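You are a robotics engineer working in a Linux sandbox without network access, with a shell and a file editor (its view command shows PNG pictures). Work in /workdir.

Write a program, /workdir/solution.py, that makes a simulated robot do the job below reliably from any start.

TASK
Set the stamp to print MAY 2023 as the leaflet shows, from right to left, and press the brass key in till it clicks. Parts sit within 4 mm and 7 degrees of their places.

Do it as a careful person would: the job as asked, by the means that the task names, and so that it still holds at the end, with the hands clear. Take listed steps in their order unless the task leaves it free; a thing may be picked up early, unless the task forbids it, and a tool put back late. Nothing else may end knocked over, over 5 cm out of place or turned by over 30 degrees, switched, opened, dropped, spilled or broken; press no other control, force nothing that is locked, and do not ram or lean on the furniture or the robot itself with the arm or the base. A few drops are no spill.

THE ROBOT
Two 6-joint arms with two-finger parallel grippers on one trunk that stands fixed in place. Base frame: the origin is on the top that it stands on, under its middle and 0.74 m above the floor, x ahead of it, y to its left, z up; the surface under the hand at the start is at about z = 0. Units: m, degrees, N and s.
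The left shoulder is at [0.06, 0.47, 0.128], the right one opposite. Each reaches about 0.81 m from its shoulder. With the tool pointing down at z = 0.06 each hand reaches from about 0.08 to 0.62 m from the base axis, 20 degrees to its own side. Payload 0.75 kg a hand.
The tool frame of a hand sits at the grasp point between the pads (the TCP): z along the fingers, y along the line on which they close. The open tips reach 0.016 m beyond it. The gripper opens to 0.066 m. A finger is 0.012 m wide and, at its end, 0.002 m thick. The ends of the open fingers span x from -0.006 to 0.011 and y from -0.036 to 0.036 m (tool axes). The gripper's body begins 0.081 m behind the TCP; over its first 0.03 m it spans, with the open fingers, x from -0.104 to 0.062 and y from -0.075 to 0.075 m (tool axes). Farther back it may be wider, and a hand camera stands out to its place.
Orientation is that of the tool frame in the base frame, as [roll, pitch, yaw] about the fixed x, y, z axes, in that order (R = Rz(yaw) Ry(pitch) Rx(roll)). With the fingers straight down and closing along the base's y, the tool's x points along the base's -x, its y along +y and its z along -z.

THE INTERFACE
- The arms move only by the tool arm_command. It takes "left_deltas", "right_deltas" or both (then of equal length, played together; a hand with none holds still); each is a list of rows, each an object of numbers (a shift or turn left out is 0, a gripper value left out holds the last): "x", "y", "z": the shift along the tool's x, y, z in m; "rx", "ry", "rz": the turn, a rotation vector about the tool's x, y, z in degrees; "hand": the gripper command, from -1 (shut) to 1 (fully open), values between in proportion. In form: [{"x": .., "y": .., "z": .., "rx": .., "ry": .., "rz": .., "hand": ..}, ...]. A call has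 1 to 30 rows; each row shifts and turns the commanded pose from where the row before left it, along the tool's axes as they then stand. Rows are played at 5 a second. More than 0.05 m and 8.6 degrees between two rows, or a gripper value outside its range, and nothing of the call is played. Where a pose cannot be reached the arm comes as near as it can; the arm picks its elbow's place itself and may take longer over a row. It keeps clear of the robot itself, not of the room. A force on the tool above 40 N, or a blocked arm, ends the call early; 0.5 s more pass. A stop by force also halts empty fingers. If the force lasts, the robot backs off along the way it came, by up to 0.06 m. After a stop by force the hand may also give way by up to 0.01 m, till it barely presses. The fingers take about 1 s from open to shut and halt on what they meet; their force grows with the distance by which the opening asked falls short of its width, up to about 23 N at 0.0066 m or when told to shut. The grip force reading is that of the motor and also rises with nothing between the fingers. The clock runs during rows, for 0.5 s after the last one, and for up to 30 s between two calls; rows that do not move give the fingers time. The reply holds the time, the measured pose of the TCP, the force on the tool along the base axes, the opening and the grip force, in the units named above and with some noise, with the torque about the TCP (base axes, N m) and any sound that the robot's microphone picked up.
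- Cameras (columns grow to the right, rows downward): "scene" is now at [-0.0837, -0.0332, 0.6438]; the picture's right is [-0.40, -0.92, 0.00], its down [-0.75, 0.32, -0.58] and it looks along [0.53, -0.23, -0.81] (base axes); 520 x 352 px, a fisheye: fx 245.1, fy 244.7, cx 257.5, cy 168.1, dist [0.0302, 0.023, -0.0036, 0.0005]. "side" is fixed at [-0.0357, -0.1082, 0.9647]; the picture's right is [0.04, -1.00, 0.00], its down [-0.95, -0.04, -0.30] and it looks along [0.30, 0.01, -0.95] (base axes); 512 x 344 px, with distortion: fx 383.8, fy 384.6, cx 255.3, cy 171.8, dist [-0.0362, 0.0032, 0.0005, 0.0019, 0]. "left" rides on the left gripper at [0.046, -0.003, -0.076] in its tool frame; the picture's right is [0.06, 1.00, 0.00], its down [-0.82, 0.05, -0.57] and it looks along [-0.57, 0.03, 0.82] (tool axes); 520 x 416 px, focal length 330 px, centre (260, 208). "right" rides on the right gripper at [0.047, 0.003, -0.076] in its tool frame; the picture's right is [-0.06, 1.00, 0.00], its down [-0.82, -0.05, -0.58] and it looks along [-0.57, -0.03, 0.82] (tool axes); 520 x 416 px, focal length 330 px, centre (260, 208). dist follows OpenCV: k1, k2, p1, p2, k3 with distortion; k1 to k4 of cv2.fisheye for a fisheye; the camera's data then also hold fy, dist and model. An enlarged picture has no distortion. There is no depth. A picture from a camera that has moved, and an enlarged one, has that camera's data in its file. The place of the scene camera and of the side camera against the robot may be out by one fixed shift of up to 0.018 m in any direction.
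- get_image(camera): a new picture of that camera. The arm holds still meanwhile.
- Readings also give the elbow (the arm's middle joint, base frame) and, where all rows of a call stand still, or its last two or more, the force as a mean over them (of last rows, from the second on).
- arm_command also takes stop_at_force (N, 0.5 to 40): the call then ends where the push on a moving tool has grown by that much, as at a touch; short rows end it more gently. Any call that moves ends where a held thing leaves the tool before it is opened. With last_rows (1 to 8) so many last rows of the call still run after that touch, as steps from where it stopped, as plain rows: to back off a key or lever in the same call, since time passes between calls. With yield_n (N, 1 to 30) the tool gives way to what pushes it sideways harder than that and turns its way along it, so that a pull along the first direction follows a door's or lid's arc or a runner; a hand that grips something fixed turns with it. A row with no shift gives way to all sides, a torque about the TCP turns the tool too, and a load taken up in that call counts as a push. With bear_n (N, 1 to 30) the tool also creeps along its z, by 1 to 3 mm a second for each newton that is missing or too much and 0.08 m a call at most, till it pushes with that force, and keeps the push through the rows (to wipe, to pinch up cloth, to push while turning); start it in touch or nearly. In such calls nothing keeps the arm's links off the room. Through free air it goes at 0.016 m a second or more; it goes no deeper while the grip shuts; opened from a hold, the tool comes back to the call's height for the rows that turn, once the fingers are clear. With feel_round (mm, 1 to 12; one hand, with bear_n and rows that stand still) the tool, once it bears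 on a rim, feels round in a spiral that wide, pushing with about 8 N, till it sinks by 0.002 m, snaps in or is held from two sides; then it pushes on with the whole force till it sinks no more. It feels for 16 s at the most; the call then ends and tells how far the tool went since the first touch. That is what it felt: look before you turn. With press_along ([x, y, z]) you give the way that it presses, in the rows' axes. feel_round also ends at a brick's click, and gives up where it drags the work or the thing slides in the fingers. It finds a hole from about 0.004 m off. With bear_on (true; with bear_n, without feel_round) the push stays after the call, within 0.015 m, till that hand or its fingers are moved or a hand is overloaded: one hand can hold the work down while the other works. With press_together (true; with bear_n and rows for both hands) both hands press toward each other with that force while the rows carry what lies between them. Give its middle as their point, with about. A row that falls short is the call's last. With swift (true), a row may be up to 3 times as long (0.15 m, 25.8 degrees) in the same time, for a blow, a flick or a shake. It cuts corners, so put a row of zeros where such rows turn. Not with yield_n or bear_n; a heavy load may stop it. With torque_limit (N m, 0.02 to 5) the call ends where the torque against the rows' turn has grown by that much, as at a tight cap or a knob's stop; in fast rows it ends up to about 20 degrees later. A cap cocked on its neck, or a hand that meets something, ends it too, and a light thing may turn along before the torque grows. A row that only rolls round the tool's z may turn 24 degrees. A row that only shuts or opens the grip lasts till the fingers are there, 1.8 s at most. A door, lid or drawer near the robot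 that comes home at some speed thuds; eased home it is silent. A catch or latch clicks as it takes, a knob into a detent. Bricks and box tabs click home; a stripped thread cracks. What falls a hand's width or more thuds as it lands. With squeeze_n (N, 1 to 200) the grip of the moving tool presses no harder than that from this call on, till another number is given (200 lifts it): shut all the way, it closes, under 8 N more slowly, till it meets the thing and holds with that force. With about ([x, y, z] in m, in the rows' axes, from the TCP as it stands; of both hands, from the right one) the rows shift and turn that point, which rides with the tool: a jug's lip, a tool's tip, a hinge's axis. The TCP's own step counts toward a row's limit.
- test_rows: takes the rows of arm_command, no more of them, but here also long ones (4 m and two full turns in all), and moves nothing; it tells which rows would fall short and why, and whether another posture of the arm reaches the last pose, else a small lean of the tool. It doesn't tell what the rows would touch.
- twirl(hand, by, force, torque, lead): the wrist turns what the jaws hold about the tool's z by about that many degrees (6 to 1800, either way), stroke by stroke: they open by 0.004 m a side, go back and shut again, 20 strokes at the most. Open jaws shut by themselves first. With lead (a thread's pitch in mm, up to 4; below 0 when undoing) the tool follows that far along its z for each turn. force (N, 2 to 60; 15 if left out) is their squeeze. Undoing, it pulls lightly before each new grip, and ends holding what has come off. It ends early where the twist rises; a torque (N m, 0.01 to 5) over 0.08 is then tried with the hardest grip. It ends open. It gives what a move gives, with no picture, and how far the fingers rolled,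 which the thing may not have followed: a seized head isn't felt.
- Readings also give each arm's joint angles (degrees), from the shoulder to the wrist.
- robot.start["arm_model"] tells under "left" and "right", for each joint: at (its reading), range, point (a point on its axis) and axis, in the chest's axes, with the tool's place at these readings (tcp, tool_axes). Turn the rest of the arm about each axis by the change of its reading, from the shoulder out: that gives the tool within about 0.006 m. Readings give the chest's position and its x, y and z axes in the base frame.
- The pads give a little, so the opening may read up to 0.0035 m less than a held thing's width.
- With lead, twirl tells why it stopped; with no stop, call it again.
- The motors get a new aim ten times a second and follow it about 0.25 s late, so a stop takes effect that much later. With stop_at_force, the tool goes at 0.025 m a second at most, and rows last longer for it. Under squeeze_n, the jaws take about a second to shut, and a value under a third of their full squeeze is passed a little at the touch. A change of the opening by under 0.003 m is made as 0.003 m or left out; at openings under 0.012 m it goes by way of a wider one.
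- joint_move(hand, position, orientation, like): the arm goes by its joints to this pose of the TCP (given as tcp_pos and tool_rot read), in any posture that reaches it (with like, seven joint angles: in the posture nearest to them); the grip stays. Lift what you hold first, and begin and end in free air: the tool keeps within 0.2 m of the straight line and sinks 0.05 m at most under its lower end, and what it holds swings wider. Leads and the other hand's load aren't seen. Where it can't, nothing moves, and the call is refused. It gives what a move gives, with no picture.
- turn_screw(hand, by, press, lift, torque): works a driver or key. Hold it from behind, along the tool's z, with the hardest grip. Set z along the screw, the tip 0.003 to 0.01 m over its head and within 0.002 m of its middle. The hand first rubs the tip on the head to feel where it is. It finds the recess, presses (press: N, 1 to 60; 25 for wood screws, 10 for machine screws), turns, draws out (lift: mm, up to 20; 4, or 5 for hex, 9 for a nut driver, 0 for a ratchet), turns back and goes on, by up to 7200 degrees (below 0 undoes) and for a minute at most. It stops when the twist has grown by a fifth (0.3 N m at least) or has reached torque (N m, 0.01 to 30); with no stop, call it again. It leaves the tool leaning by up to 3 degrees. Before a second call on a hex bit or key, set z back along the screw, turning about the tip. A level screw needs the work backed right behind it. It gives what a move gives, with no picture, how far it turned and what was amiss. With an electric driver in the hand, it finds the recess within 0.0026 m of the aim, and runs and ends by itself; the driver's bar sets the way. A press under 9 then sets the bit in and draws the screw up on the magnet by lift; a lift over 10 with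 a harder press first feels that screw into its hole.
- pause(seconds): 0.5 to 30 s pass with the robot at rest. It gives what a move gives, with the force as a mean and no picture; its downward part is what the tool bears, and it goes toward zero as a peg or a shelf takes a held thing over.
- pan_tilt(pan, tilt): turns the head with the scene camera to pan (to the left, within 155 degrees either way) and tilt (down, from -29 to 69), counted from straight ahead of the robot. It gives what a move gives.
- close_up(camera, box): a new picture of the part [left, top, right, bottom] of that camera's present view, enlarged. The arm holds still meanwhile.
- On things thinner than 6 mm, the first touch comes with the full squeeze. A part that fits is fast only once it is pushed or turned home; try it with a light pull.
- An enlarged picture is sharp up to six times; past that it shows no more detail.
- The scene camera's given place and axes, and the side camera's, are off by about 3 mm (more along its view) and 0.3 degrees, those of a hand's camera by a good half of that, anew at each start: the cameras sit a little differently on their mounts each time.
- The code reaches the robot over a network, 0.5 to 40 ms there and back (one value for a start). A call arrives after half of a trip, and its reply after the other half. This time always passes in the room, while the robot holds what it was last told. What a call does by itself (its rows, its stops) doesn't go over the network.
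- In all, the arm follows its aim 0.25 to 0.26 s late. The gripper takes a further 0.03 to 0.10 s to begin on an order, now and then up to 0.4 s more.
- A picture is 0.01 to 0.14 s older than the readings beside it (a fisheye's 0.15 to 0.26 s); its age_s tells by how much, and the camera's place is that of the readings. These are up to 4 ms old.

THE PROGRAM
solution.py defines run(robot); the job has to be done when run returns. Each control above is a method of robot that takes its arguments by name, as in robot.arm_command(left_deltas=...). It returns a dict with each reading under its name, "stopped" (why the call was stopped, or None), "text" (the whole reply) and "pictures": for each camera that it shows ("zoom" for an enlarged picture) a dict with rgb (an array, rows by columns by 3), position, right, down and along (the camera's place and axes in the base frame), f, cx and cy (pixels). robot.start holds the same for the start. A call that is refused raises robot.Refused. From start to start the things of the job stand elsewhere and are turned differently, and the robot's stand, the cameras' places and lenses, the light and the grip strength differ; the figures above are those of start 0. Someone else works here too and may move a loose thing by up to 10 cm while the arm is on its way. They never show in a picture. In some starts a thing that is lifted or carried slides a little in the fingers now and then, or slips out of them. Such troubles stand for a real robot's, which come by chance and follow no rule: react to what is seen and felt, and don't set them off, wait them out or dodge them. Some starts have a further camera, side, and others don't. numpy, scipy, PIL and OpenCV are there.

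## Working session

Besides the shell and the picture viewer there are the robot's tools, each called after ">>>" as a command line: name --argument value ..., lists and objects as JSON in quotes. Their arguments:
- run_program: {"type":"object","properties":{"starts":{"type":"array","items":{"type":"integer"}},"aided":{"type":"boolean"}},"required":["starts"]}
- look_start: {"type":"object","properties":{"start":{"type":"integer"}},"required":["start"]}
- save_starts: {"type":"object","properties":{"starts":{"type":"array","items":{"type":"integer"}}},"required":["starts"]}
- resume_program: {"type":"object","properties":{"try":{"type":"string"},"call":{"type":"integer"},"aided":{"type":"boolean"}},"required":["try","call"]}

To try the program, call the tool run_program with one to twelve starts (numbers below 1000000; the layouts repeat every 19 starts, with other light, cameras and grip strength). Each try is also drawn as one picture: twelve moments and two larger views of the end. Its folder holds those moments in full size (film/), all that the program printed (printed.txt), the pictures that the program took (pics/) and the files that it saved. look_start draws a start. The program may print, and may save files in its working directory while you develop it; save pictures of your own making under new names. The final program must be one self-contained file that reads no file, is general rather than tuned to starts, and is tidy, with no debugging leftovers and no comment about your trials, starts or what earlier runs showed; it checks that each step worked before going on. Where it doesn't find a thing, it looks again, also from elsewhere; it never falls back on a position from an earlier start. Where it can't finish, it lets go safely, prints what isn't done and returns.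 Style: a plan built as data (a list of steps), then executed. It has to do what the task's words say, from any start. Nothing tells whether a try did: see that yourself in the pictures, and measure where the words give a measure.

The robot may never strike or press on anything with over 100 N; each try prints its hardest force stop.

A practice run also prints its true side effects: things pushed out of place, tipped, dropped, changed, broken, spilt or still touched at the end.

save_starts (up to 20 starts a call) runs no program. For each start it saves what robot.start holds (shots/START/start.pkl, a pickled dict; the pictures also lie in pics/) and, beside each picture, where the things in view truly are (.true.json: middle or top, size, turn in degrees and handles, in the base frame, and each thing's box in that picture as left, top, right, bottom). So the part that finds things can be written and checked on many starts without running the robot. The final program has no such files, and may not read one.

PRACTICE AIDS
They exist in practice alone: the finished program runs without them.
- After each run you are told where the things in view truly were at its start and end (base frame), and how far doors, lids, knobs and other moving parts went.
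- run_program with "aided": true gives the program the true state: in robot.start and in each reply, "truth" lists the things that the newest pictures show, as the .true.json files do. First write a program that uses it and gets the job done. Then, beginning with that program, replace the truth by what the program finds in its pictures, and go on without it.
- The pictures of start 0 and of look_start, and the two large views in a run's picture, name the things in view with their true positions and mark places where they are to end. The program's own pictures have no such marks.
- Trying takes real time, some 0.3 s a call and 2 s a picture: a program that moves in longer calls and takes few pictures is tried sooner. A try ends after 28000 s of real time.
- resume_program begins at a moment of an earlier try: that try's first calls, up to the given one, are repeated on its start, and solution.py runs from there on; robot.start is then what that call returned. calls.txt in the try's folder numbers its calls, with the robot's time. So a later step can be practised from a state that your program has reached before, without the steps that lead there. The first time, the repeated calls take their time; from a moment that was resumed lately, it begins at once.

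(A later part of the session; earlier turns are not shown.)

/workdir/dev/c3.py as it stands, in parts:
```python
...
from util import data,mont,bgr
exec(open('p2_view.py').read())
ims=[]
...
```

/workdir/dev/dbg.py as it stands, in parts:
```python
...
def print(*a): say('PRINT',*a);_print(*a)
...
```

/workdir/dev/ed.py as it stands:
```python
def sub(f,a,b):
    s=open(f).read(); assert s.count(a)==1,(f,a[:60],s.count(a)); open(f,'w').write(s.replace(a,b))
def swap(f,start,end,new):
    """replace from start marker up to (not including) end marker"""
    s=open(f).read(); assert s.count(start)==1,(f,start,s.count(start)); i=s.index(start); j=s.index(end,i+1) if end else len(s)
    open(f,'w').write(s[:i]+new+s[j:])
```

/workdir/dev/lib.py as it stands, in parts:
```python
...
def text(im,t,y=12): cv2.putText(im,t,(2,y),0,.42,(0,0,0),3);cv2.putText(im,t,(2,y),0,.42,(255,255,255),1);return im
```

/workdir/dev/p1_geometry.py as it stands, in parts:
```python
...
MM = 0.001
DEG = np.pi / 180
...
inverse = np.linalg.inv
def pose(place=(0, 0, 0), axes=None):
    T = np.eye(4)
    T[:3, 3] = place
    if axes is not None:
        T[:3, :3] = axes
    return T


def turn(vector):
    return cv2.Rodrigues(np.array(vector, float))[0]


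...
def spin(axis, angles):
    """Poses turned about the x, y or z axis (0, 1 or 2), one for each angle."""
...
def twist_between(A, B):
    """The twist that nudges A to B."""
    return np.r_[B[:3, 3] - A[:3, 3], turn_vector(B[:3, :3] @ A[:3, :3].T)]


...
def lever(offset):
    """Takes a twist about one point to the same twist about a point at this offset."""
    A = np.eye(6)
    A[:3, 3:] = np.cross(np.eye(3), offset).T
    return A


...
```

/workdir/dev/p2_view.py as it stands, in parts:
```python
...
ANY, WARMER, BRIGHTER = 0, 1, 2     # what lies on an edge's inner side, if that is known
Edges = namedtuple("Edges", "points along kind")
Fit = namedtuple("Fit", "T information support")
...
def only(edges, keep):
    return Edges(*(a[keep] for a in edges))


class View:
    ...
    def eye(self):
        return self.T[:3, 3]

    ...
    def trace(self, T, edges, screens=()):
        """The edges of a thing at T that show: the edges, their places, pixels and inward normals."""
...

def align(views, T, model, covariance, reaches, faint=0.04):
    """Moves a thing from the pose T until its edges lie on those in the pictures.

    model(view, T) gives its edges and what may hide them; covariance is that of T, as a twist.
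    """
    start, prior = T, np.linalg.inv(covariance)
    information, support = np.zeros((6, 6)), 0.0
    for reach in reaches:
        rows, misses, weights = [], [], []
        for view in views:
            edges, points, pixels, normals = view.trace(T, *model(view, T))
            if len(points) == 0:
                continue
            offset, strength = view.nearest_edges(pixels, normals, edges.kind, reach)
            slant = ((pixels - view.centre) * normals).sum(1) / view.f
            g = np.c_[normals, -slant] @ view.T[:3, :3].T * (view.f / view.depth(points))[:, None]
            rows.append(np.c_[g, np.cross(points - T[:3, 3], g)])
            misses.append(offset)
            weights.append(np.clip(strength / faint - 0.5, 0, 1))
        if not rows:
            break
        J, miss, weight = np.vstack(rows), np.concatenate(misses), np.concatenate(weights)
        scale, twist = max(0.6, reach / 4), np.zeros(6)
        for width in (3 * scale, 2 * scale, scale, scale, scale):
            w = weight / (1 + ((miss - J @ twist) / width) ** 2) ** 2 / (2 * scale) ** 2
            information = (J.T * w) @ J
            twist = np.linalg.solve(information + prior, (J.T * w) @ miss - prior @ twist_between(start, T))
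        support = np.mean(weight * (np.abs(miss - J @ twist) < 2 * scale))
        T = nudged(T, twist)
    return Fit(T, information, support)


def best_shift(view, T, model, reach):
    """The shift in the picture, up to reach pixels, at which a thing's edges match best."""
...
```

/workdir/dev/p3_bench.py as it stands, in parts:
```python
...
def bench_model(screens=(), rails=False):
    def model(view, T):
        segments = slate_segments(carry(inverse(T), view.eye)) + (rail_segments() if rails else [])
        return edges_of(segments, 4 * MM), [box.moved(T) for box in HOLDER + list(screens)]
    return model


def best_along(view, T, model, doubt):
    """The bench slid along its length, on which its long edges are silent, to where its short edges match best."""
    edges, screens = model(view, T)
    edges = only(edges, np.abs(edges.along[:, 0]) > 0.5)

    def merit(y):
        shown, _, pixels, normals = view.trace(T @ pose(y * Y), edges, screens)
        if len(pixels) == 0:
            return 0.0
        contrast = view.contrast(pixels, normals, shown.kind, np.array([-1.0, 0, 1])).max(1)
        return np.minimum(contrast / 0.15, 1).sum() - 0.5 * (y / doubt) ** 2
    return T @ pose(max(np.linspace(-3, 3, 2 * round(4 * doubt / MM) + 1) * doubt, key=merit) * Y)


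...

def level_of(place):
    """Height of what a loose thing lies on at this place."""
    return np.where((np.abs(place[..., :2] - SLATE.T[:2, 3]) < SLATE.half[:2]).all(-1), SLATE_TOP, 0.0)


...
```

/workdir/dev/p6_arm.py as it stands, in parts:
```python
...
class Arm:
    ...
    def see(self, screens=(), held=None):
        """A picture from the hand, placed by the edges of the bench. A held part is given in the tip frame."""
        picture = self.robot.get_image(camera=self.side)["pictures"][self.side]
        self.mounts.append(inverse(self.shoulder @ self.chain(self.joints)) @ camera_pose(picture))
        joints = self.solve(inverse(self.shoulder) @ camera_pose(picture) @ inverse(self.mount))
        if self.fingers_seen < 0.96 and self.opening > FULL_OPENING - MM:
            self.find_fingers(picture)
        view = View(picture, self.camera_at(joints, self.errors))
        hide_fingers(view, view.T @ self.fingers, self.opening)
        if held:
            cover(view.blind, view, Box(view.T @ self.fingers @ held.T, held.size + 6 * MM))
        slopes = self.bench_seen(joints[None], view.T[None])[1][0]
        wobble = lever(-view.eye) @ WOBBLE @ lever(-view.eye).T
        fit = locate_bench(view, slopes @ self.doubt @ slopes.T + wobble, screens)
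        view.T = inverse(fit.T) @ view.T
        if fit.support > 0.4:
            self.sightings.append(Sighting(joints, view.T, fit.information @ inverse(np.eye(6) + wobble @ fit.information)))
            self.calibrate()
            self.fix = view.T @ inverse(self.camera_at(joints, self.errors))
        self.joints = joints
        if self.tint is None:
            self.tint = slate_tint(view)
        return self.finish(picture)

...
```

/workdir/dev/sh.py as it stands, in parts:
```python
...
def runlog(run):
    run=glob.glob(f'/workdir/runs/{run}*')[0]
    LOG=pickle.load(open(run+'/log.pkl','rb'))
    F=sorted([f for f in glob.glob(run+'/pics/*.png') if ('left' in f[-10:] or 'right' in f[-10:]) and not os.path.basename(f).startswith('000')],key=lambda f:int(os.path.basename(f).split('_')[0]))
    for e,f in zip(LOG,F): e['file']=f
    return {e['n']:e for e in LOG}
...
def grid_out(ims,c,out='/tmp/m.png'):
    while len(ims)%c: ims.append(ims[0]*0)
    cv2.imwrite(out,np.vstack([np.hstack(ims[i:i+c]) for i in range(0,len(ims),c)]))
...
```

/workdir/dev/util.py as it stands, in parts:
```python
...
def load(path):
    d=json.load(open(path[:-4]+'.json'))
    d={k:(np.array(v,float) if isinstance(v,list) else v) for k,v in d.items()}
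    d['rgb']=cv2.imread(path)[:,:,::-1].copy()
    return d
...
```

```bash
cd /workdir/dev; cat lib.py; python3 - <<'E'
import pickle,glob
for s in (15,2,7,9):
    L=pickle.load(open(f'/workdir/runs/024_start{s}/log.pkl','rb'))
    print(s)
    for e in L[-12:]:
        for t in e['truth'] or []:
            if 'key' in t['name']: print(e['n'],{k:v for k,v in t.items() if k not in('box','name')})
E
```

```text
import glob as _g,pickle,os,sys,time
from util import load,data,mont,bgr
for _f in sorted(_g.glob('/workdir/dev/p[0-9]_*.py')): exec(compile(open(_f).read(),_f,'exec'))
np.set_printoptions(precision=2,suppress=True,linewidth=170)
U6=np.array([1000]*3+[57.3]*3)
RUNS=['010_start14','010_start17','010_start2','013_start0','013_start7','013_start9']
def holder_of(d): return np.r_[np.array([t for t in d['truth'] if 'four' in t['name']][0]['centre'])[:2]-[0.03,0.235],0]
def tiles_of(d):
    V=[View(e['pic']) for e in d['D'] if e['tag']=='tile'];T=pose(holder_of(d))
    f=align(V,T,bench_model(),spread(15,1),[40,20,10,5,3,2]);f=align(V,f.T,bench_model(rails=True),spread(15,1),[2,2])
    for v in V: v.T=inverse(f.T)@v.T
    return V,f
def dots(im,P,col=(0,255,0),s=1,r=14):
    for p in np.reshape(P,(-1,2)):
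        if abs(p).max()<5000: cv2.circle(im,tuple(np.round(((p+.5)*s-.5)*16).astype(int)),r,col,-1,cv2.LINE_AA,4)
    return im
def pic(v,s=1): return cv2.resize(v.rgb[:,:,::-1],None,fx=s,fy=s,interpolation=cv2.INTER_CUBIC).copy()
NAMES={'letter m':'M','letter a':'A','letter y':'Y','figure two':'2','figure zero':'0','figure three':'3','letter j':'J','letter n':'N','letter u':'U','figure four':'4','blank spacer':'spacer','locking key':'key'}
def name_of(t):
    for k,v in NAMES.items():
        if t['name'].startswith(k): return v
def draw_box(im,v,T,size,col=(0,255,0),s=1,r=10): return dots(im,v.trace(T,*box_model(np.array(size))(v,T))[2],col,s,r)
def crop(v,point,boxes,n=200,mm=32):
    c=v.project(point);s=n/2/(mm*MM*v.f/v.depth(point));M=np.c_[np.eye(2)*s,n/2-c*s]
    im=cv2.warpAffine(v.rgb[:,:,::-1].copy(),M,(n,n),flags=cv2.INTER_CUBIC)
    for T,size,col in boxes: dots(im,v.trace(T,*box_model(np.array(size))(v,T))[2]*s+M[:,2],col,r=9)
    return im
def text(im,t,y=12): cv2.putText(im,t,(2,y),0,.42,(0,0,0),3);cv2.putText(im,t,(2,y),0,.42,(255,255,255),1);return im
15
189 {'centre': [0.301, 0.035, 0.064], 'size': [0.014, 0.02, 0.021], 'yaw': -90.0, 'tilt': 3, 'foot_top_z': [0.053, 0.075]}
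196 {'centre': [0.299, 0.035, 0.054], 'size': [0.014, 0.02, 0.021], 'yaw': -90.0, 'tilt': 2, 'foot_top_z': [0.043, 0.064]}
203 {'centre': [0.299, 0.041, 0.085], 'size': [0.014, 0.02, 0.021], 'yaw': -90.0, 'tilt': 4, 'foot_top_z': [0.074, 0.096]}
207 {'centre': [0.299, 0.037, 0.062], 'size': [0.014, 0.02, 0.021], 'yaw': -90.0, 'tilt': 3, 'foot_top_z': [0.051, 0.072]}
210 {'centre': [0.3, 0.035, 0.046], 'size': [0.014, 0.02, 0.021], 'yaw': -90.0, 'tilt': 2, 'foot_top_z': [0.035, 0.057]}
214 {'centre': [0.299, 0.033, 0.048], 'size': [0.014, 0.02, 0.021], 'yaw': -90.0, 'tilt': 1, 'foot_top_z': [0.037, 0.059]}
217 {'centre': [0.3, 0.034, 0.046], 'size': [0.014, 0.02, 0.021], 'yaw': -90.0, 'tilt': 0, 'foot_top_z': [0.035, 0.056]}
222 {'centre': [0.3, 0.034, 0.046], 'size': [0.014, 0.02, 0.021], 'yaw': -90.0, 'tilt': 0, 'foot_top_z': [0.035, 0.056]}
237 {'centre': [0.3, 0.035, 0.046], 'size': [0.014, 0.02, 0.021], 'yaw': -90.0, 'tilt': 1, 'foot_top_z': [0.035, 0.056]}
241 {'centre': [0.3, 0.035, 0.045], 'size': [0.014, 0.02, 0.021], 'yaw': -90.0, 'tilt': 1, 'foot_top_z': [0.034, 0.055]}
245 {'centre': [0.3, 0.035, 0.045], 'size': [0.014, 0.02, 0.021], 'yaw': -90.0, 'tilt': 0, 'foot_top_z': [0.034, 0.055]}
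249 {'centre': [0.3, 0.035, 0.044], 'size': [0.014, 0.02, 0.021], 'yaw': -90.0, 'tilt': 0, 'foot_top_z': [0.034, 0.055]}
2
126 {'centre': [0.3, 0.035, 0.05], 'size': [0.014, 0.02, 0.021], 'yaw': 90.0, 'tilt': 179, 'foot_top_z': [0.039, 0.061]}
129 {'centre': [0.301, 0.036, 0.062], 'size': [0.014, 0.02, 0.021], 'yaw': 90.0, 'tilt': 180, 'foot_top_z': [0.052, 0.073]}
139 {'centre': [0.3, 0.033, 0.054], 'size': [0.014, 0.02, 0.021], 'yaw': 90.0, 'tilt': 179, 'foot_top_z': [0.043, 0.064]}
141 {'centre': [0.301, 0.036, 0.064], 'size': [0.014, 0.02, 0.021], 'yaw': 90.0, 'tilt': 179, 'foot_top_z': [0.053, 0.075]}
148 {'centre': [0.3, 0.034, 0.044], 'size': [0.014, 0.02, 0.021], 'yaw': 90.0, 'tilt': 180, 'foot_top_z': [0.034, 0.055]}
152 {'centre': [0.299, 0.031, 0.045], 'size': [0.014, 0.02, 0.021], 'yaw': 90.0, 'tilt': 180, 'foot_top_z': [0.034, 0.055]}
155 {'centre': [0.299, 0.031, 0.045], 'size': [0.014, 0.02, 0.021], 'yaw': 90.0, 'tilt': 180, 'foot_top_z': [0.034, 0.055]}
160 {'centre': [0.299, 0.031, 0.045], 'size': [0.014, 0.02, 0.021], 'yaw': 90.0, 'tilt': 180, 'foot_top_z': [0.034, 0.055]}
166 {'centre': [0.299, 0.031, 0.044], 'size': [0.014, 0.02, 0.021], 'yaw': 90.0, 'tilt': 180, 'foot_top_z': [0.034, 0.055]}
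170 {'centre': [0.299, 0.031, 0.044], 'size': [0.014, 0.02, 0.021], 'yaw': 90.0, 'tilt': 180, 'foot_top_z': [0.034, 0.055]}
174 {'centre': [0.3, 0.031, 0.044], 'size': [0.014, 0.02, 0.021], 'yaw': 90.0, 'tilt': 180, 'foot_top_z': [0.034, 0.055]}
178 {'centre': [0.3, 0.031, 0.044], 'size': [0.014, 0.02, 0.021], 'yaw': 90.0, 'tilt': 180, 'foot_top_z': [0.034, 0.055]}
7
130 {'centre': [0.38, 0.073, 0.024], 'size': [0.014, 0.02, 0.021], 'yaw': 44.0, 'tilt': 180, 'foot_top_z': [0.014, 0.035]}
132 {'centre': [0.376, 0.076, 0.079], 'size': [0.014, 0.02, 0.021], 'yaw': 44.0, 'tilt': 177, 'foot_top_z': [0.068, 0.09]}
136 {'centre': [0.301, 0.041, 0.084], 'size': [0.014, 0.02, 0.021], 'yaw': 90.0, 'tilt': 179, 'foot_top_z': [0.073, 0.094]}
140 {'centre': [0.3, 0.036, 0.06], 'size': [0.014, 0.02, 0.021], 'yaw': 90.0, 'tilt': 179, 'foot_top_z': [0.049, 0.071]}
149 {'centre': [0.3, 0.033, 0.045], 'size': [0.014, 0.02, 0.021], 'yaw': 90.0, 'tilt': 179, 'foot_top_z': [0.034, 0.055]}
153 {'centre': [0.301, 0.03, 0.045], 'size': [0.014, 0.02, 0.021], 'yaw': 90.0, 'tilt': 179, 'foot_top_z': [0.034, 0.055]}
156 {'centre': [0.301, 0.03, 0.045], 'size': [0.014, 0.02, 0.021], 'yaw': 90.0, 'tilt': 180, 'foot_top_z': [0.034, 0.055]}
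162 {'centre': [0.301, 0.03, 0.045], 'size': [0.014, 0.02, 0.021], 'yaw': 90.0, 'tilt': 180, 'foot_top_z': [0.034, 0.055]}
171 {'centre': [0.301, 0.031, 0.045], 'size': [0.014, 0.02, 0.021], 'yaw': 90.0, 'tilt': 179, 'foot_top_z': [0.034, 0.055]}
175 {'centre': [0.3, 0.032, 0.045], 'size': [0.014, 0.02, 0.021], 'yaw': 90.0, 'tilt': 179, 'foot_top_z': [0.034, 0.055]}
179 {'centre': [0.299, 0.033, 0.045], 'size': [0.014, 0.02, 0.021], 'yaw': 90.0, 'tilt': 179, 'foot_top_z': [0.034, 0.055]}
183 {'centre': [0.299, 0.033, 0.044], 'size': [0.014, 0.02, 0.021], 'yaw': 90.0, 'tilt': 180, 'foot_top_z': [0.034, 0.055]}
9
135 {'centre': [0.331, 0.095, 0.024], 'size': [0.014, 0.02, 0.021], 'yaw': 45.0, 'tilt': 180, 'foot_top_z': [0.014, 0.035]}
137 {'centre': [0.329, 0.098, 0.084], 'size': [0.014, 0.02, 0.021], 'yaw': 45.0, 'tilt': 178, 'foot_top_z': [0.073, 0.095]}
141 {'centre': [0.251, 0.042, 0.082], 'size': [0.014, 0.02, 0.021], 'yaw': -90.0, 'tilt': 178, 'foot_top_z': [0.072, 0.093]}
145 {'centre': [0.25, 0.036, 0.059], 'size': [0.014, 0.02, 0.021], 'yaw': -90.0, 'tilt': 179, 'foot_top_z': [0.048, 0.069]}
152 {'centre': [0.251, 0.032, 0.045], 'size': [0.014, 0.02, 0.021], 'yaw': -90.0, 'tilt': 179, 'foot_top_z': [0.034, 0.055]}
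156 {'centre': [0.251, 0.032, 0.045], 'size': [0.014, 0.02, 0.021], 'yaw': -90.0, 'tilt': 180, 'foot_top_z': [0.034, 0.055]}
159 {'centre': [0.251, 0.032, 0.045], 'size': [0.014, 0.02, 0.021], 'yaw': -90.0, 'tilt': 180, 'foot_top_z': [0.034, 0.055]}
167 {'centre': [0.251, 0.032, 0.045], 'size': [0.014, 0.02, 0.021], 'yaw': -90.0, 'tilt': 180, 'foot_top_z': [0.034, 0.055]}
182 {'centre': [0.251, 0.032, 0.044], 'size': [0.014, 0.02, 0.021], 'yaw': -90.0, 'tilt': 180, 'foot_top_z': [0.034, 0.055]}
186 {'centre': [0.25, 0.032, 0.045], 'size': [0.014, 0.02, 0.021], 'yaw': -90.0, 'tilt': 180, 'foot_top_z': [0.034, 0.055]}
190 {'centre': [0.25, 0.033, 0.044], 'size': [0.014, 0.02, 0.021], 'yaw': -90.0, 'tilt': 180, 'foot_top_z': [0.034, 0.055]}
194 {'centre': [0.249, 0.032, 0.044], 'size': [0.014, 0.02, 0.021], 'yaw': -90.0, 'tilt': 180, 'foot_top_z': [0.034, 0.055]}
```

```bash
cd /workdir/dev; python3 - <<'E'
from sh import *
ims=[]
for run in ['024_start15','024_start2','024_start7','024_start9']:
    Z_=sorted(glob.glob(f'/workdir/runs/{run}/pics/*zoom*.png'),key=lambda f:int(os.path.basename(f).split('_')[0]))
    Z_=Z_[9:]
    print(run,[os.path.basename(z) for z in Z_])
    for z in Z_[-4:]:
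        im=cv2.imread(z);h,w=im.shape[:2];c=im[h//5:-h//5,w//5:-w//5]
        ims.append(text(cv2.resize(c,(380,380),interpolation=cv2.INTER_CUBIC),run+' '+os.path.basename(z)))
    while len(ims)%4: ims.append(ims[0]*0)
grid_out(ims,4)
E
```

```text
024_start15 ['063_zoom.png', '064_zoom.png', '065_zoom.png', '066_zoom.png', '067_zoom.png', '068_zoom.png', '069_zoom.png', '070_zoom.png', '076_zoom.png', '108_zoom.png', '143_zoom.png', '245_zoom.png']
024_start2 ['062_zoom.png', '063_zoom.png', '064_zoom.png', '065_zoom.png', '066_zoom.png', '067_zoom.png', '068_zoom.png', '069_zoom.png', '074_zoom.png', '106_zoom.png', '178_zoom.png']
024_start7 ['064_zoom.png', '065_zoom.png', '066_zoom.png', '067_zoom.png', '068_zoom.png', '069_zoom.png', '070_zoom.png', '071_zoom.png', '076_zoom.png', '108_zoom.png', '138_zoom.png', '180_zoom.png']
024_start9 ['062_zoom.png', '063_zoom.png', '064_zoom.png', '065_zoom.png', '066_zoom.png', '067_zoom.png', '068_zoom.png', '069_zoom.png', '074_zoom.png', '113_zoom.png', '144_zoom.png', '183_zoom.png']
```

View /tmp/m.png

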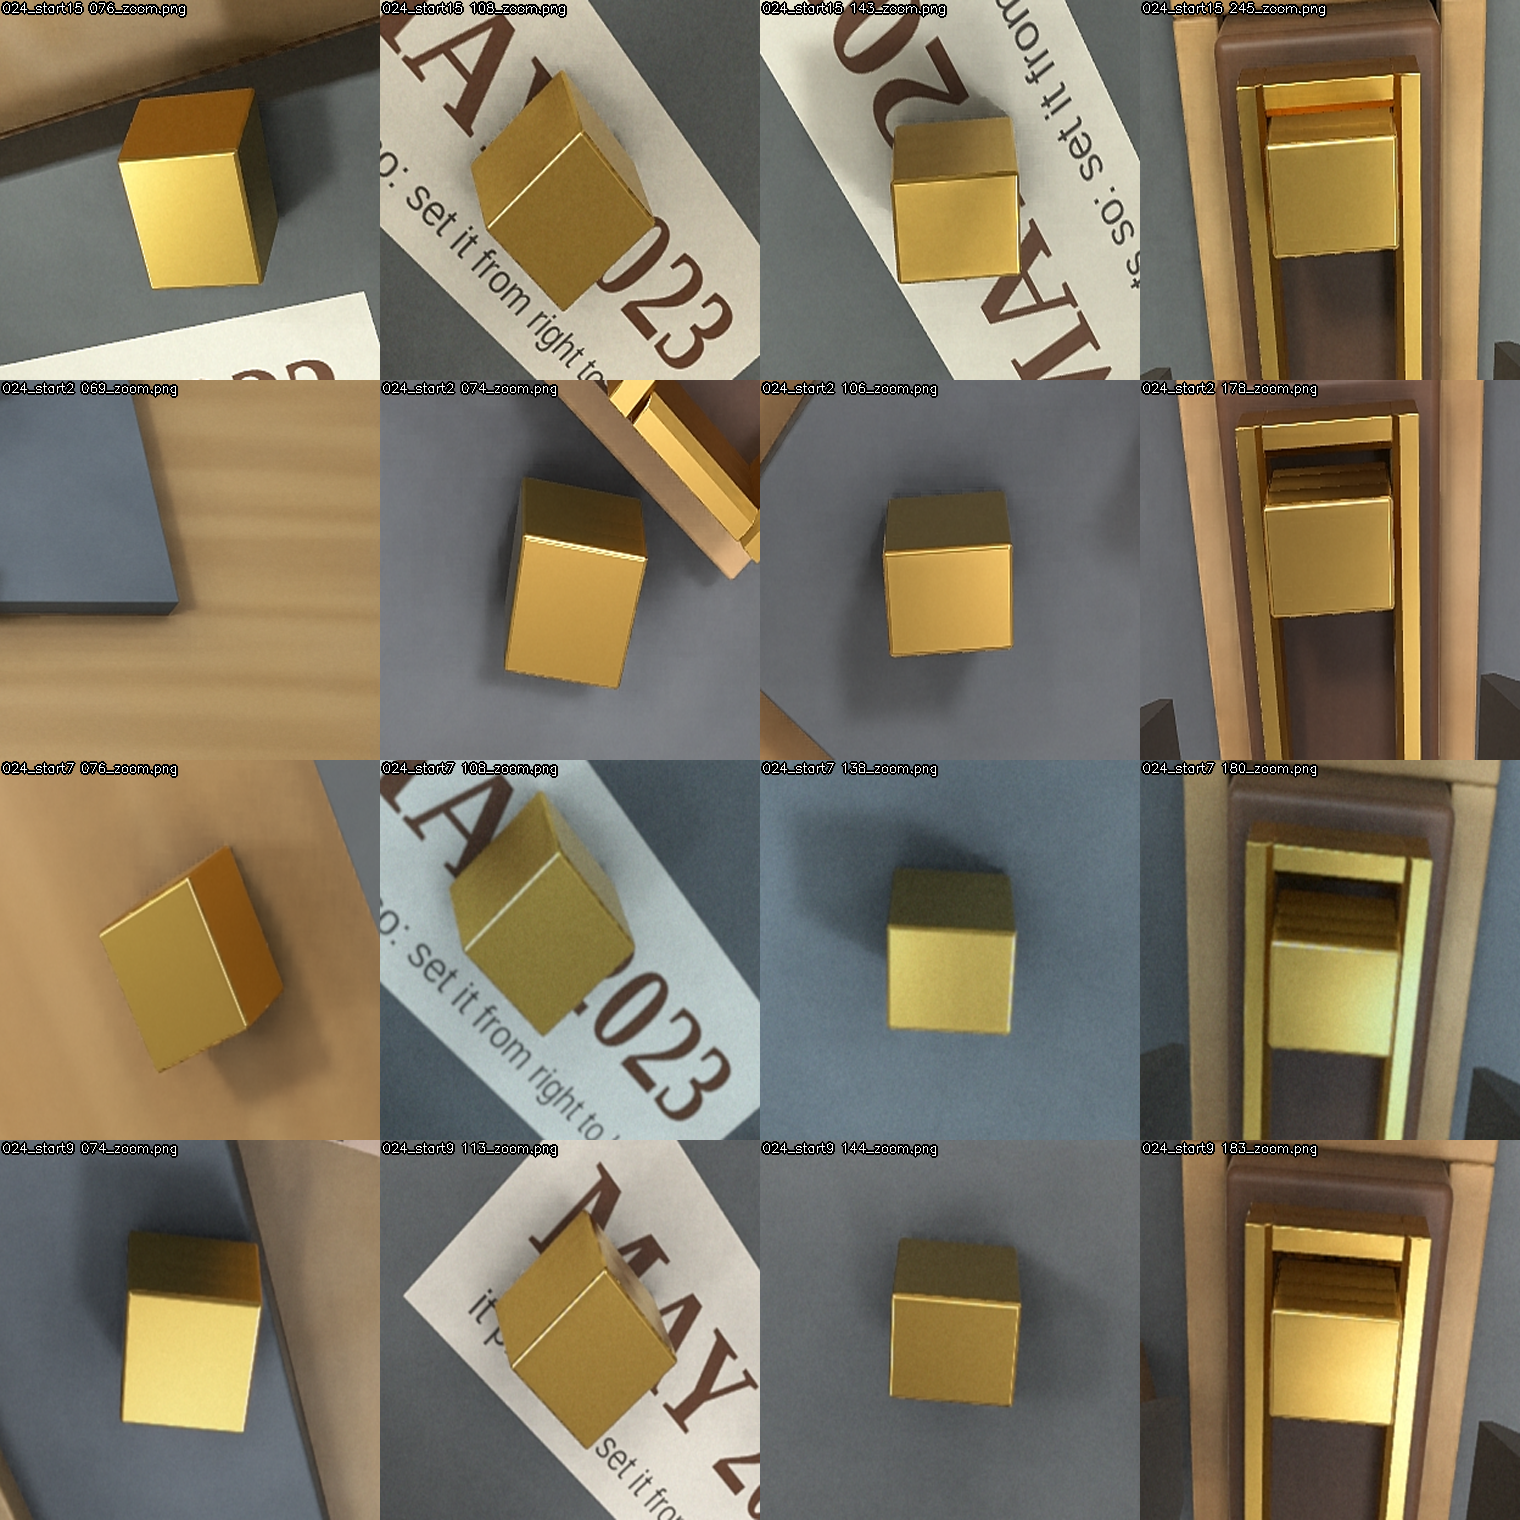

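```bash
cd /workdir/dev; nproc; free -g | head -2; python3 - <<'E'
from sh import *
for run in sorted(glob.glob('/workdir/runs/02[34]*')):
    L=pickle.load(open(run+'/log.pkl','rb'))
    H=[(tuple(t['centre']),t['yaw']) for e in L for t in e['truth'] or [] if t['name']=='type holder']
    from collections import Counter
    print(run[-12:],Counter(H).most_common(6))
L=runlog('024_start15')
for n in sorted(L):
    if 120<n<146: print(n,[ (t['centre'],t['yaw'],t['tilt']) for t in L[n]['truth'] if 'key' in t['name']],L[n]['tip'][:3,3]*1e3,L[n]['opening'])
E
C=4 python3 sh.py 024_start15 136 139 141 145; sed -n '/#124/,/#145/p' ../runs/024_start15/dbg.txt | cut -c1-170
```

```text
2
               total        used        free      shared  buff/cache   available
Mem:               3           0           3           0           0           3
s/023_start0 [(((0.3, -0.075, 0.03), -90.0), 169), (((0.3, -0.076, 0.03), -90.0), 14), (((0.3, -0.074, 0.03), -90.0), 10), (((0.3, -0.075, 0.029), -90.0), 4), (((0.301, -0.074, 0.03), -90.0), 1), (((0.301, -0.074, 0.029), -90.0), 1)]
/023_start12 [(((0.3, -0.025, 0.03), -90.0), 110)]
/023_start15 [(((0.3, -0.025, 0.03), -90.0), 109)]
s/023_start8 [(((0.2, -0.025, 0.03), -90.0), 65), (((0.2, -0.026, 0.03), -90.0), 33), (((0.2, -0.025, 0.029), -90.0), 2), (((0.2, -0.026, 0.029), -90.0), 1)]
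/024_start15 [(((0.3, -0.025, 0.03), -90.0), 39), (((0.3, -0.024, 0.03), -90.0), 4), (((0.3, -0.024, 0.029), -90.0), 2)]
s/024_start2 [(((0.3, -0.025, 0.03), -90.0), 31), (((0.3, -0.025, 0.029), -90.0), 4)]
s/024_start7 [(((0.3, -0.025, 0.03), -90.0), 32), (((0.3, -0.025, 0.029), -90.0), 4)]
s/024_start9 [(((0.25, -0.025, 0.03), -90.0), 34), (((0.25, -0.025, 0.029), -90.0), 2)]
123 [([0.39, -0.024, 0.025], 60.0, 0)] [ 76.75 -23.91 116.58] 0.0658
130 [([0.39, -0.024, 0.025], 60.0, 0)] [88.05  0.86 59.47] 0.0319
139 [([0.391, -0.025, 0.025], 61.0, 1)] [89.46  0.57 29.21] 0.0188
141 [([0.391, -0.024, 0.1], 61.0, 1)] [ 89.44  -2.44 105.12] 0.0188
145 [([0.3, 0.037, 0.081], -90.0, 0)] [ 0.34 65.61 86.14] 0.0188
[185s #124] inspect right key -> key 0.48 up [ 0. -0.  1.] [90.1  0.6 24.5] moved [ 0.1  0.6 -0. ] {} ERR [ 0.1 -0.4 -0.5] tilt 0
[193s #130]   locate 0.97 [-0.   2.5 -0.3 -0.  -0.   0. ]
[199s #137]   settle True 7 [-0.6 -0.2 -0.4  0.4 -0.2 -0. ]
[200s #138]   shut right 0.0188 33.7
[200s #139]   locate 0.93 [ 0.   3.9 -0.5 -0.1 -0.1 -0. ]
[202s #141]   held key -0.41>-0.40 slid [-0.  -0.3 -0.1 -0.1] at [ 90.2  -1.7 100.5] lean 1 ERR [-0.8 -2.7  0.5] tilt 1
[209s #145]   held key -0.40>-0.32 slid [ 0.  -0.2  0.2  0.1] at [-0.2 64.6 81.3] lean 1 ERR [-0.2  2.6  0.3] tilt 0
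```

View /tmp/m.png

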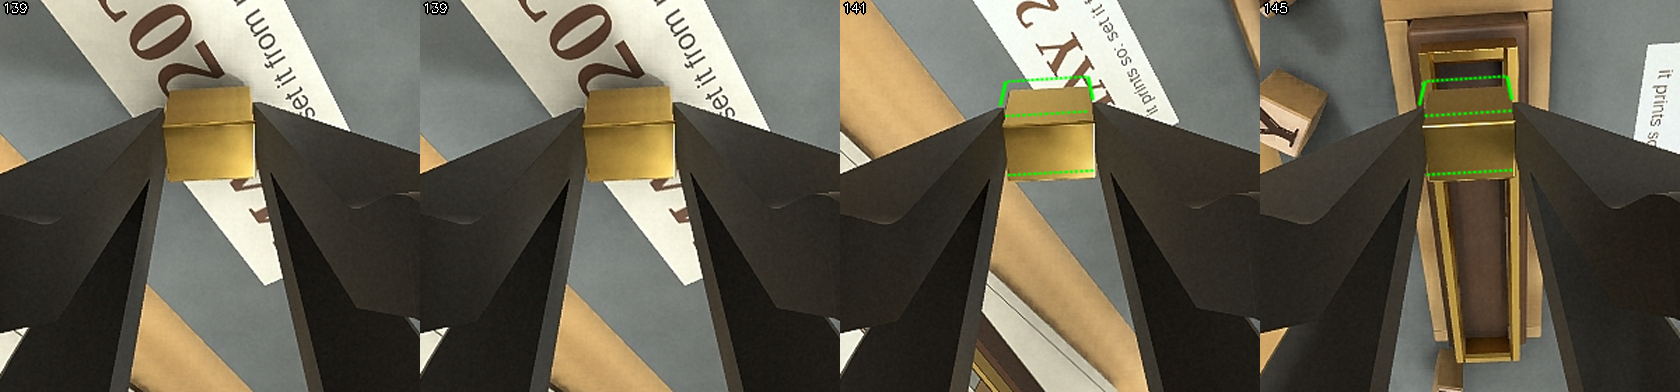

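```bash
cd /workdir/dev; cat b1.py; cat r1.py; python3 b1.py 024_start15 123 130 139
```

```text
from sh import *
L=runlog(sys.argv[1]);ims=[]
for a in sys.argv[2:]:
    e=L[min(L,key=lambda n:abs(n-int(a)))]; v=view_of(e); im=pic(v,1)
    ed,pts,px,nr=v.trace(np.eye(4),*bench_model([Box(T,2*h) for T,h in e['screens']],rails=True)(v,np.eye(4)))
    dots(im,px,r=12);ims.append(text(im,str(e['n'])))
grid_out(ims,int(os.environ.get('C',3)))
# replay of the hand pictures through Arm.see, with a wrong first guess of the base
from sh import *
import lib
class Fake:
    def __init__(s,start): s.start=start
    def get_image(s,camera): return {'pictures':{camera:s.pic}}
def cross_support(v,screens):
    ed,sc=bench_model(screens,rails=True)(v,np.eye(4)); ed=only(ed,np.abs(ed.along[:,0])>.5)
    e,p,px,nr=v.trace(np.eye(4),ed,sc)
    if len(px)<6: return np.nan
    off,st=v.nearest_edges(px,nr,e.kind,2); return np.mean((st>.04)&(abs(off)<1.2))
def replay(run,side,off,count,verbose=False):
    L=[e for e in runlog(run).values() if e['side']==side][:count]
    st=pickle.load(open(f'/workdir/shots/{run.split("start")[1]}/start.pkl','rb'))
    R=Fake(st);arm=Arm(R,side);arm.base=pose(-L[-1]['holder']+off);out=[];V=[]
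    for e in L:
        R.pic=load(e['file']);arm.opening=e['opening']
        arm.joints=arm.solve(inverse(arm.shoulder)@camera_pose(R.pic)@inverse(arm.mounts[0]))
        sc=[Box(T,2*h) for T,h in e['screens']];k=len(arm.sightings)
        v=arm.see(sc,e['held'] and Part(*e['held']));V.append((arm.joints,v.T))
        out.append((cross_support(v,sc),len(arm.sightings)>k))
    res=np.array([twist_between(T,arm.camera_at(j,arm.errors))*U6 for j,T in V])
    return arm,out,res
if __name__=='__main__':
    rng=np.random.default_rng(int(os.environ.get('SEED',0)));n=int(os.environ.get('N',6))
    for run in sys.argv[1:]:
        for side in ('left','right'):
            for k in range(int(os.environ.get('K',3))):
                off=np.r_[unit(rng.normal(size=2))*rng.uniform(8,22)*MM,0]
                arm,out,res=replay(run,side,off,n)
                cs=np.array([o[0] for o in out])
                print(run,side,(off*1e3).round()[:2],'cross',cs.round(1) if n<10 else np.nanpercentile(cs,[0,5,25,50]),'used',sum(o[1] for o in out),'/',len(out),'res max',abs(res).max(0).round(1),'eye',(arm.errors[12:15]*1e3).round(1),round(arm.fingers_seen,2))
```

View /tmp/m.png

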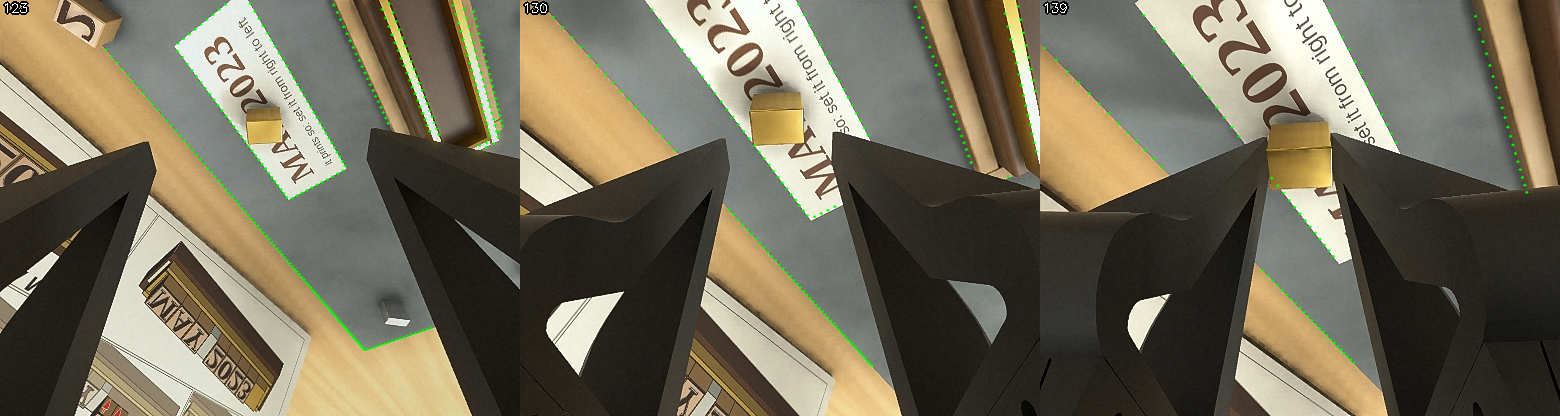

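```bash
cd /workdir/dev; cat ed.py; python3 - <<'E'
from ed import *
sub('p2_view.py','''def align(views, T, model, covariance, reaches, faint=0.04):
    """Moves a thing from the pose T until its edges lie on those in the pictures.

    model(view, T) gives its edges and what may hide them; covariance is that of T, as a twist.
    """
    start, prior = T, np.linalg.inv(covariance)''','''def align(views, T, model, covariance, reaches, expected=None):
    """Moves a thing from the pose T until its edges lie on those in the pictures.

    model(view, T) gives its edges and what may hide them; covariance is that of its expected pose, as a twist.
    """
    expected, prior = T if expected is None else expected, inverse(covariance)''')
sub('p2_view.py','strength / faint - 0.5','strength / FAINT - 0.5')
sub('p2_view.py','twist_between(start, T))','twist_between(expected, T))')
sub('p2_view.py','Edges = namedtuple(','FAINT = 0.04        # the contrast of an edge that just shows\nEdges = namedtuple(')
swap('p3_bench.py','def best_along(','def level_of(','''def short_edges(view, T, model):
    """Those edges of the bench that tell where it lies along its length, and what may hide them."""
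    edges, screens = model(view, T)
    return only(edges, np.abs(edges.along[:, 0]) > 0.5), screens


def short_match(view, T, edges, screens):
    """The share of the short edges that the picture bears out; a handful of points counts little."""
    shown, _, pixels, normals = view.trace(T, edges, screens)
    if len(pixels) == 0:
        return 0.0
    contrast = view.contrast(pixels, normals, shown.kind, np.array([-1.0, 0, 1])).max(1)
    return np.minimum(contrast / (3 * FAINT), 1).sum() / (len(pixels) + 4)


def locate_bench(view, covariance, screens):
    """The pose of the bench in a hand's picture that expects it at the origin."""
    doubt = np.diag(lever(view.eye) @ covariance @ lever(view.eye).T)
    blur = view.f * np.sqrt(doubt[:3].sum() / 0.2 ** 2 + doubt[3:].sum())
    coarse, fine, origin = bench_model(screens), bench_model(screens, rails=True), np.eye(4)
    best = Fit(origin, np.zeros((6, 6)), 0.0)
    if blur < 5:
        best = align([view], align([view], origin, coarse, covariance, [8, 5]).T, fine, covariance, [3, 2, 2], origin)
    lead = 0.2 if best.support > 0.3 else 0
    starts = itertools.product((0, -15 * MM, 15 * MM), (0, -4 * DEG, 4 * DEG)) if blur > 15 else [(0, 0)]
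    for nearer, roll in starts:
        if best.support > 0.8 - lead:
            break
        T = view.T @ pose(-nearer * Z) @ spin(2, roll) @ inverse(view.T)
        across, down = best_shift(view, T, coarse, min(2 * blur + 20, 70)) / view.f
        T = view.T @ pose(axes=turn([-down, across, 0])) @ inverse(view.T) @ T
        T = align([view], T, coarse, covariance, [16, 10, 6, 4]).T
        short, play = short_edges(view, T, fine), 3 * MM + 4 * np.sqrt(covariance[1, 1])
        slides = [T @ pose(y * Y) for y in np.arange(-play, play, 0.75 * MM)]
        fit = align([view], max(slides, key=lambda T: short_match(view, T, *short)), fine, covariance, [3, 2, 2], origin)
        fit = fit._replace(support=min(fit.support, short_match(view, fit.T, *short)))
        if fit.support > best.support + lead:
            best = fit
    return best


''')
sub('p6_arm.py','''        view.T = inverse(fit.T) @ view.T
        if fit.support > 0.4:
''','''        view.T = inverse(fit.T) @ view.T
        if fit.support > (0.4 if len(self.sightings) > 3 else 0.6):
''')
E
cat >> r1.py <<'E'
E
sed -i 's/out.append((cross_support(v,sc),len(arm.sightings)>k))/out.append((cross_support(v,sc),len(arm.sightings)>k,SUP[-1]))/; s/^class Fake:/SUP=[];_lb=lib.locate_bench\ndef lb(*a):\n    f=_lb(*a);SUP.append(f.support);return f\nlib.locate_bench=lb\nclass Fake:/; s/,.used.,/,"sup",np.array([o[2] for o in out][:8]).round(1),"used",/' r1.py; time python3 r1.py 023_start0 023_start8 023_start12 023_start15 | cut -c1-200
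```

```text
def sub(f,a,b):
    s=open(f).read(); assert s.count(a)==1,(f,a[:60],s.count(a)); open(f,'w').write(s.replace(a,b))
def swap(f,start,end,new):
    """replace from start marker up to (not including) end marker"""
    s=open(f).read(); assert s.count(start)==1,(f,start,s.count(start)); i=s.index(start); j=s.index(end,i+1) if end else len(s)
    open(f,'w').write(s[:i]+new+s[j:])
023_start0 left [ 6. -6.] cross [0.9 0.9 0.9 1.  1.  1. ] sup [0.9 0.9 0.9 1.  1.  0.9] used 6 / 6 res max [0.3 0.3 0.1 0.1 0.  0. ] eye [-0.2  0.2  0.3] 0.97
023_start0 left [  4. -20.] cross [0.9 0.9 0.8 1.  1.  1. ] sup [0.9 0.9 0.9 1.  1.  0.9] used 6 / 6 res max [0.3 0.3 0.1 0.1 0.  0. ] eye [-0.2  0.1  0.3] 0.97
023_start0 left [13.  9.] cross [0.9 0.9 0.9 1.  1.  1. ] sup [0.9 0.9 0.9 1.  1.  0.9] used 6 / 6 res max [0.3 0.3 0.1 0.1 0.  0. ] eye [-0.2  0.2  0.4] 0.97
023_start0 right [-7. -4.] cross [0.9 0.8 0.9 1.  1.  0.9] sup [0.9 0.9 0.9 1.  1.  0.8] used 6 / 6 res max [0.3 0.2 0.3 0.1 0.1 0.1] eye [ 0.4 -0.3  1.2] 1.0
023_start0 right [-18.  -2.] cross [0.9 0.8 0.9 1.  1.  0.9] sup [0.9 0.9 0.9 1.  1.  0.8] used 6 / 6 res max [0.3 0.2 0.3 0.1 0.1 0.1] eye [ 0.3 -0.3  1.2] 1.0
023_start0 right [-13.  -9.] cross [0.9 0.8 0.9 1.  1.  0.9] sup [0.9 0.9 0.9 1.  1.  0.8] used 6 / 6 res max [0.2 0.2 0.3 0.1 0.1 0.1] eye [ 0.4 -0.3  1.2] 1.0
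023_start8 left [3. 8.] cross [1.  1.  1.  0.9 0.8 1. ] sup [1.  0.9 1.  0.9 0.9 0.9] used 6 / 6 res max [0.2 0.6 0.3 0.1 0.  0.1] eye [-1.2 -0.7  0.1] 0.99
023_start8 left [15. -7.] cross [1.  1.  1.  0.9 0.8 1. ] sup [1.  0.9 1.  0.9 0.9 0.9] used 6 / 6 res max [0.2 0.6 0.4 0.1 0.  0.1] eye [-1.2 -0.7  0.1] 0.99
023_start8 left [22.  2.] cross [1.  1.  1.  0.9 0.8 1. ] sup [1.  0.9 1.  0.9 0.9 0.9] used 6 / 6 res max [0.2 0.6 0.3 0.1 0.  0.1] eye [-1.2 -0.7  0.2] 0.99
023_start8 right [-15.  -8.] cross [0.9 1.  0.9 0.9 1.  0.8] sup [0.9 0.9 0.9 0.9 1.  0.8] used 6 / 6 res max [0.3 0.3 0.4 0.1 0.1 0.1] eye [-0.9  0.3  0.2] 1.0
023_start8 right [-10.  -2.] cross [0.9 1.  0.9 1.  1.  0.8] sup [0.9 0.9 0.9 1.  1.  0.8] used 6 / 6 res max [0.3 0.3 0.4 0.1 0.1 0.1] eye [-1.   0.3  0.1] 1.0
023_start8 right [11.  5.] cross [0.9 0.9 0.9 1.  1.  0.8] sup [0.9 0.9 0.9 1.  1.  0.8] used 6 / 6 res max [0.3 0.3 0.5 0.1 0.1 0.1] eye [-1.1  0.3  0.2] 1.0
023_start12 left [-21.  -4.] cross [0.9 0.9 0.9 1.  1.  0.9] sup [0.9 0.9 0.9 0.9 0.9 0.8] used 6 / 6 res max [0.5 0.3 0.5 0.2 0.1 0.1] eye [ 0.3 -0.2 -0.3] 1.0
023_start12 left [10. -8.] cross [0.9 0.9 0.9 0.9 1.  0.9] sup [0.9 0.9 0.9 0.9 0.9 0.9] used 6 / 6 res max [0.5 0.3 0.5 0.1 0.1 0.1] eye [ 0.2 -0.3 -0.4] 1.0
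023_start12 left [12.  7.] cross [0.9 0.9 0.9 0.9 1.  0.9] sup [0.9 0.9 0.9 0.9 0.9 0.9] used 6 / 6 res max [0.4 0.3 0.5 0.1 0.1 0.1] eye [ 0.2 -0.2 -0.4] 1.0
023_start12 right [-4. 16.] cross [0.9 0.9 0.9 0.9 1.  0.8] sup [0.9 0.8 0.9 1.  1.  0.8] used 6 / 6 res max [0.4 0.3 0.4 0.  0.1 0.1] eye [ 0.3 -0.6  0.4] 1.0
023_start12 right [15. 11.] cross [0.9 0.9 0.9 0.9 1.  0.8] sup [0.9 0.9 0.9 1.  1.  0.8] used 6 / 6 res max [0.4 0.4 0.3 0.  0.1 0.1] eye [ 0.3 -0.7  0.4] 1.0
023_start12 right [-9. -0.] cross [0.9 0.9 0.9 0.9 1.  0.8] sup [0.9 0.9 0.9 1.  1.  0.8] used 6 / 6 res max [0.4 0.3 0.4 0.  0.1 0.1] eye [ 0.3 -0.6  0.5] 1.0
023_start15 left [-14.   4.] cross [1.  1.  0.9 0.9 1.  1. ] sup [0.9 0.9 0.9 1.  1.  0.9] used 6 / 6 res max [0.2 0.3 0.2 0.1 0.1 0.1] eye [-0.  -0.9 -0.1] 0.96
023_start15 left [ 4. -8.] cross [1.  1.  0.9 0.9 1.  1. ] sup [0.9 0.9 0.9 1.  1.  0.9] used 6 / 6 res max [0.2 0.3 0.2 0.  0.1 0.2] eye [-0.  -0.8 -0.1] 0.96
023_start15 left [-3. -9.] cross [1.  1.  0.9 0.9 1.  1. ] sup [0.9 0.9 0.9 1.  1.  0.9] used 6 / 6 res max [0.2 0.3 0.2 0.1 0.1 0.2] eye [-0.  -0.9 -0.1] 0.96
023_start15 right [-15.  10.] cross [1.  1.  0.9 1.  1.  0.9] sup [1.  0.9 0.9 0.9 1.  0.9] used 6 / 6 res max [0.4 0.2 0.6 0.  0.1 0. ] eye [-0.4 -0.8  1.1] 0.99
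023_start15 right [10.  8.] cross [1.  1.  0.9 1.  1.  0.9] sup [1.  0.9 0.9 1.  1.  0.9] used 6 / 6 res max [0.3 0.3 0.5 0.  0.1 0. ] eye [-0.4 -0.9  1.1] 0.99
023_start15 right [-21.   0.] cross [1.  1.  0.9 1.  1.  0.9] sup [1.  0.9 0.9 0.9 1.  0.9] used 6 / 6 res max [0.4 0.2 0.6 0.  0.1 0. ] eye [-0.4 -0.9  1.2] 0.99
real	0m23.972s
user	0m33.942s
sys	0m0.335s
```

```bash
cd /workdir/dev; export OMP_NUM_THREADS=1; sed -i 's/rng.uniform(8,22)/rng.uniform(12,30)/' r1.py; (SEED=1 K=6 python3 r1.py 023_start0 023_start8 023_start12 023_start15 > o1.txt &  SEED=2 K=6 python3 r1.py 024_start2 024_start7 024_start9 024_start15 > o2.txt; wait); cat o1.txt o2.txt | grep -v "used 6" | cut -c1-200; cat o1.txt o2.txt | wc -l;  cat o1.txt o2.txt | grep -E "cross \[[^]]*0\.[0-6]" | cut -c1-200; N=200 K=1 python3 r1.py 023_start12 024_start15 | cut -c1-220
```

```text
96
023_start12 left [ 9. -9.] cross [0.72 0.73 0.8  0.89] sup [0.9 0.9 0.9 0.9 0.9 0.9 1.  1. ] used 17 / 17 res max [0.4 0.6 0.5 0.1 0.1 0.1] eye [-0.1 -0.3 -0.1] 1.0
023_start12 right [  5. -28.] cross [0.05 0.69 0.8  0.93] sup [0.9 0.8 0.9 1.  1.  0.8 1.  1. ] used 91 / 93 res max [1.3 0.6 0.7 0.2 0.2 0.2] eye [ 0.2 -0.6  1. ] 1.0
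024_start15 left [18. 13.] cross [0.61 0.68 0.9  0.95] sup [0.9 0.9 0.9 1.  1.  0.9 0.9 1. ] used 11 / 11 res max [0.4 0.4 0.8 0.1 0.1 0.1] eye [-0.  -0.8  0.2] 0.97
024_start15 right [-11.  -5.] cross [0.73 0.76 0.92 0.95] sup [1.  0.9 0.9 0.9 1.  0.9 0.9 0.9] used 34 / 34 res max [0.5 0.8 0.6 0.2 0.1 0.2] eye [-0.4 -0.7  1. ] 0.99
```

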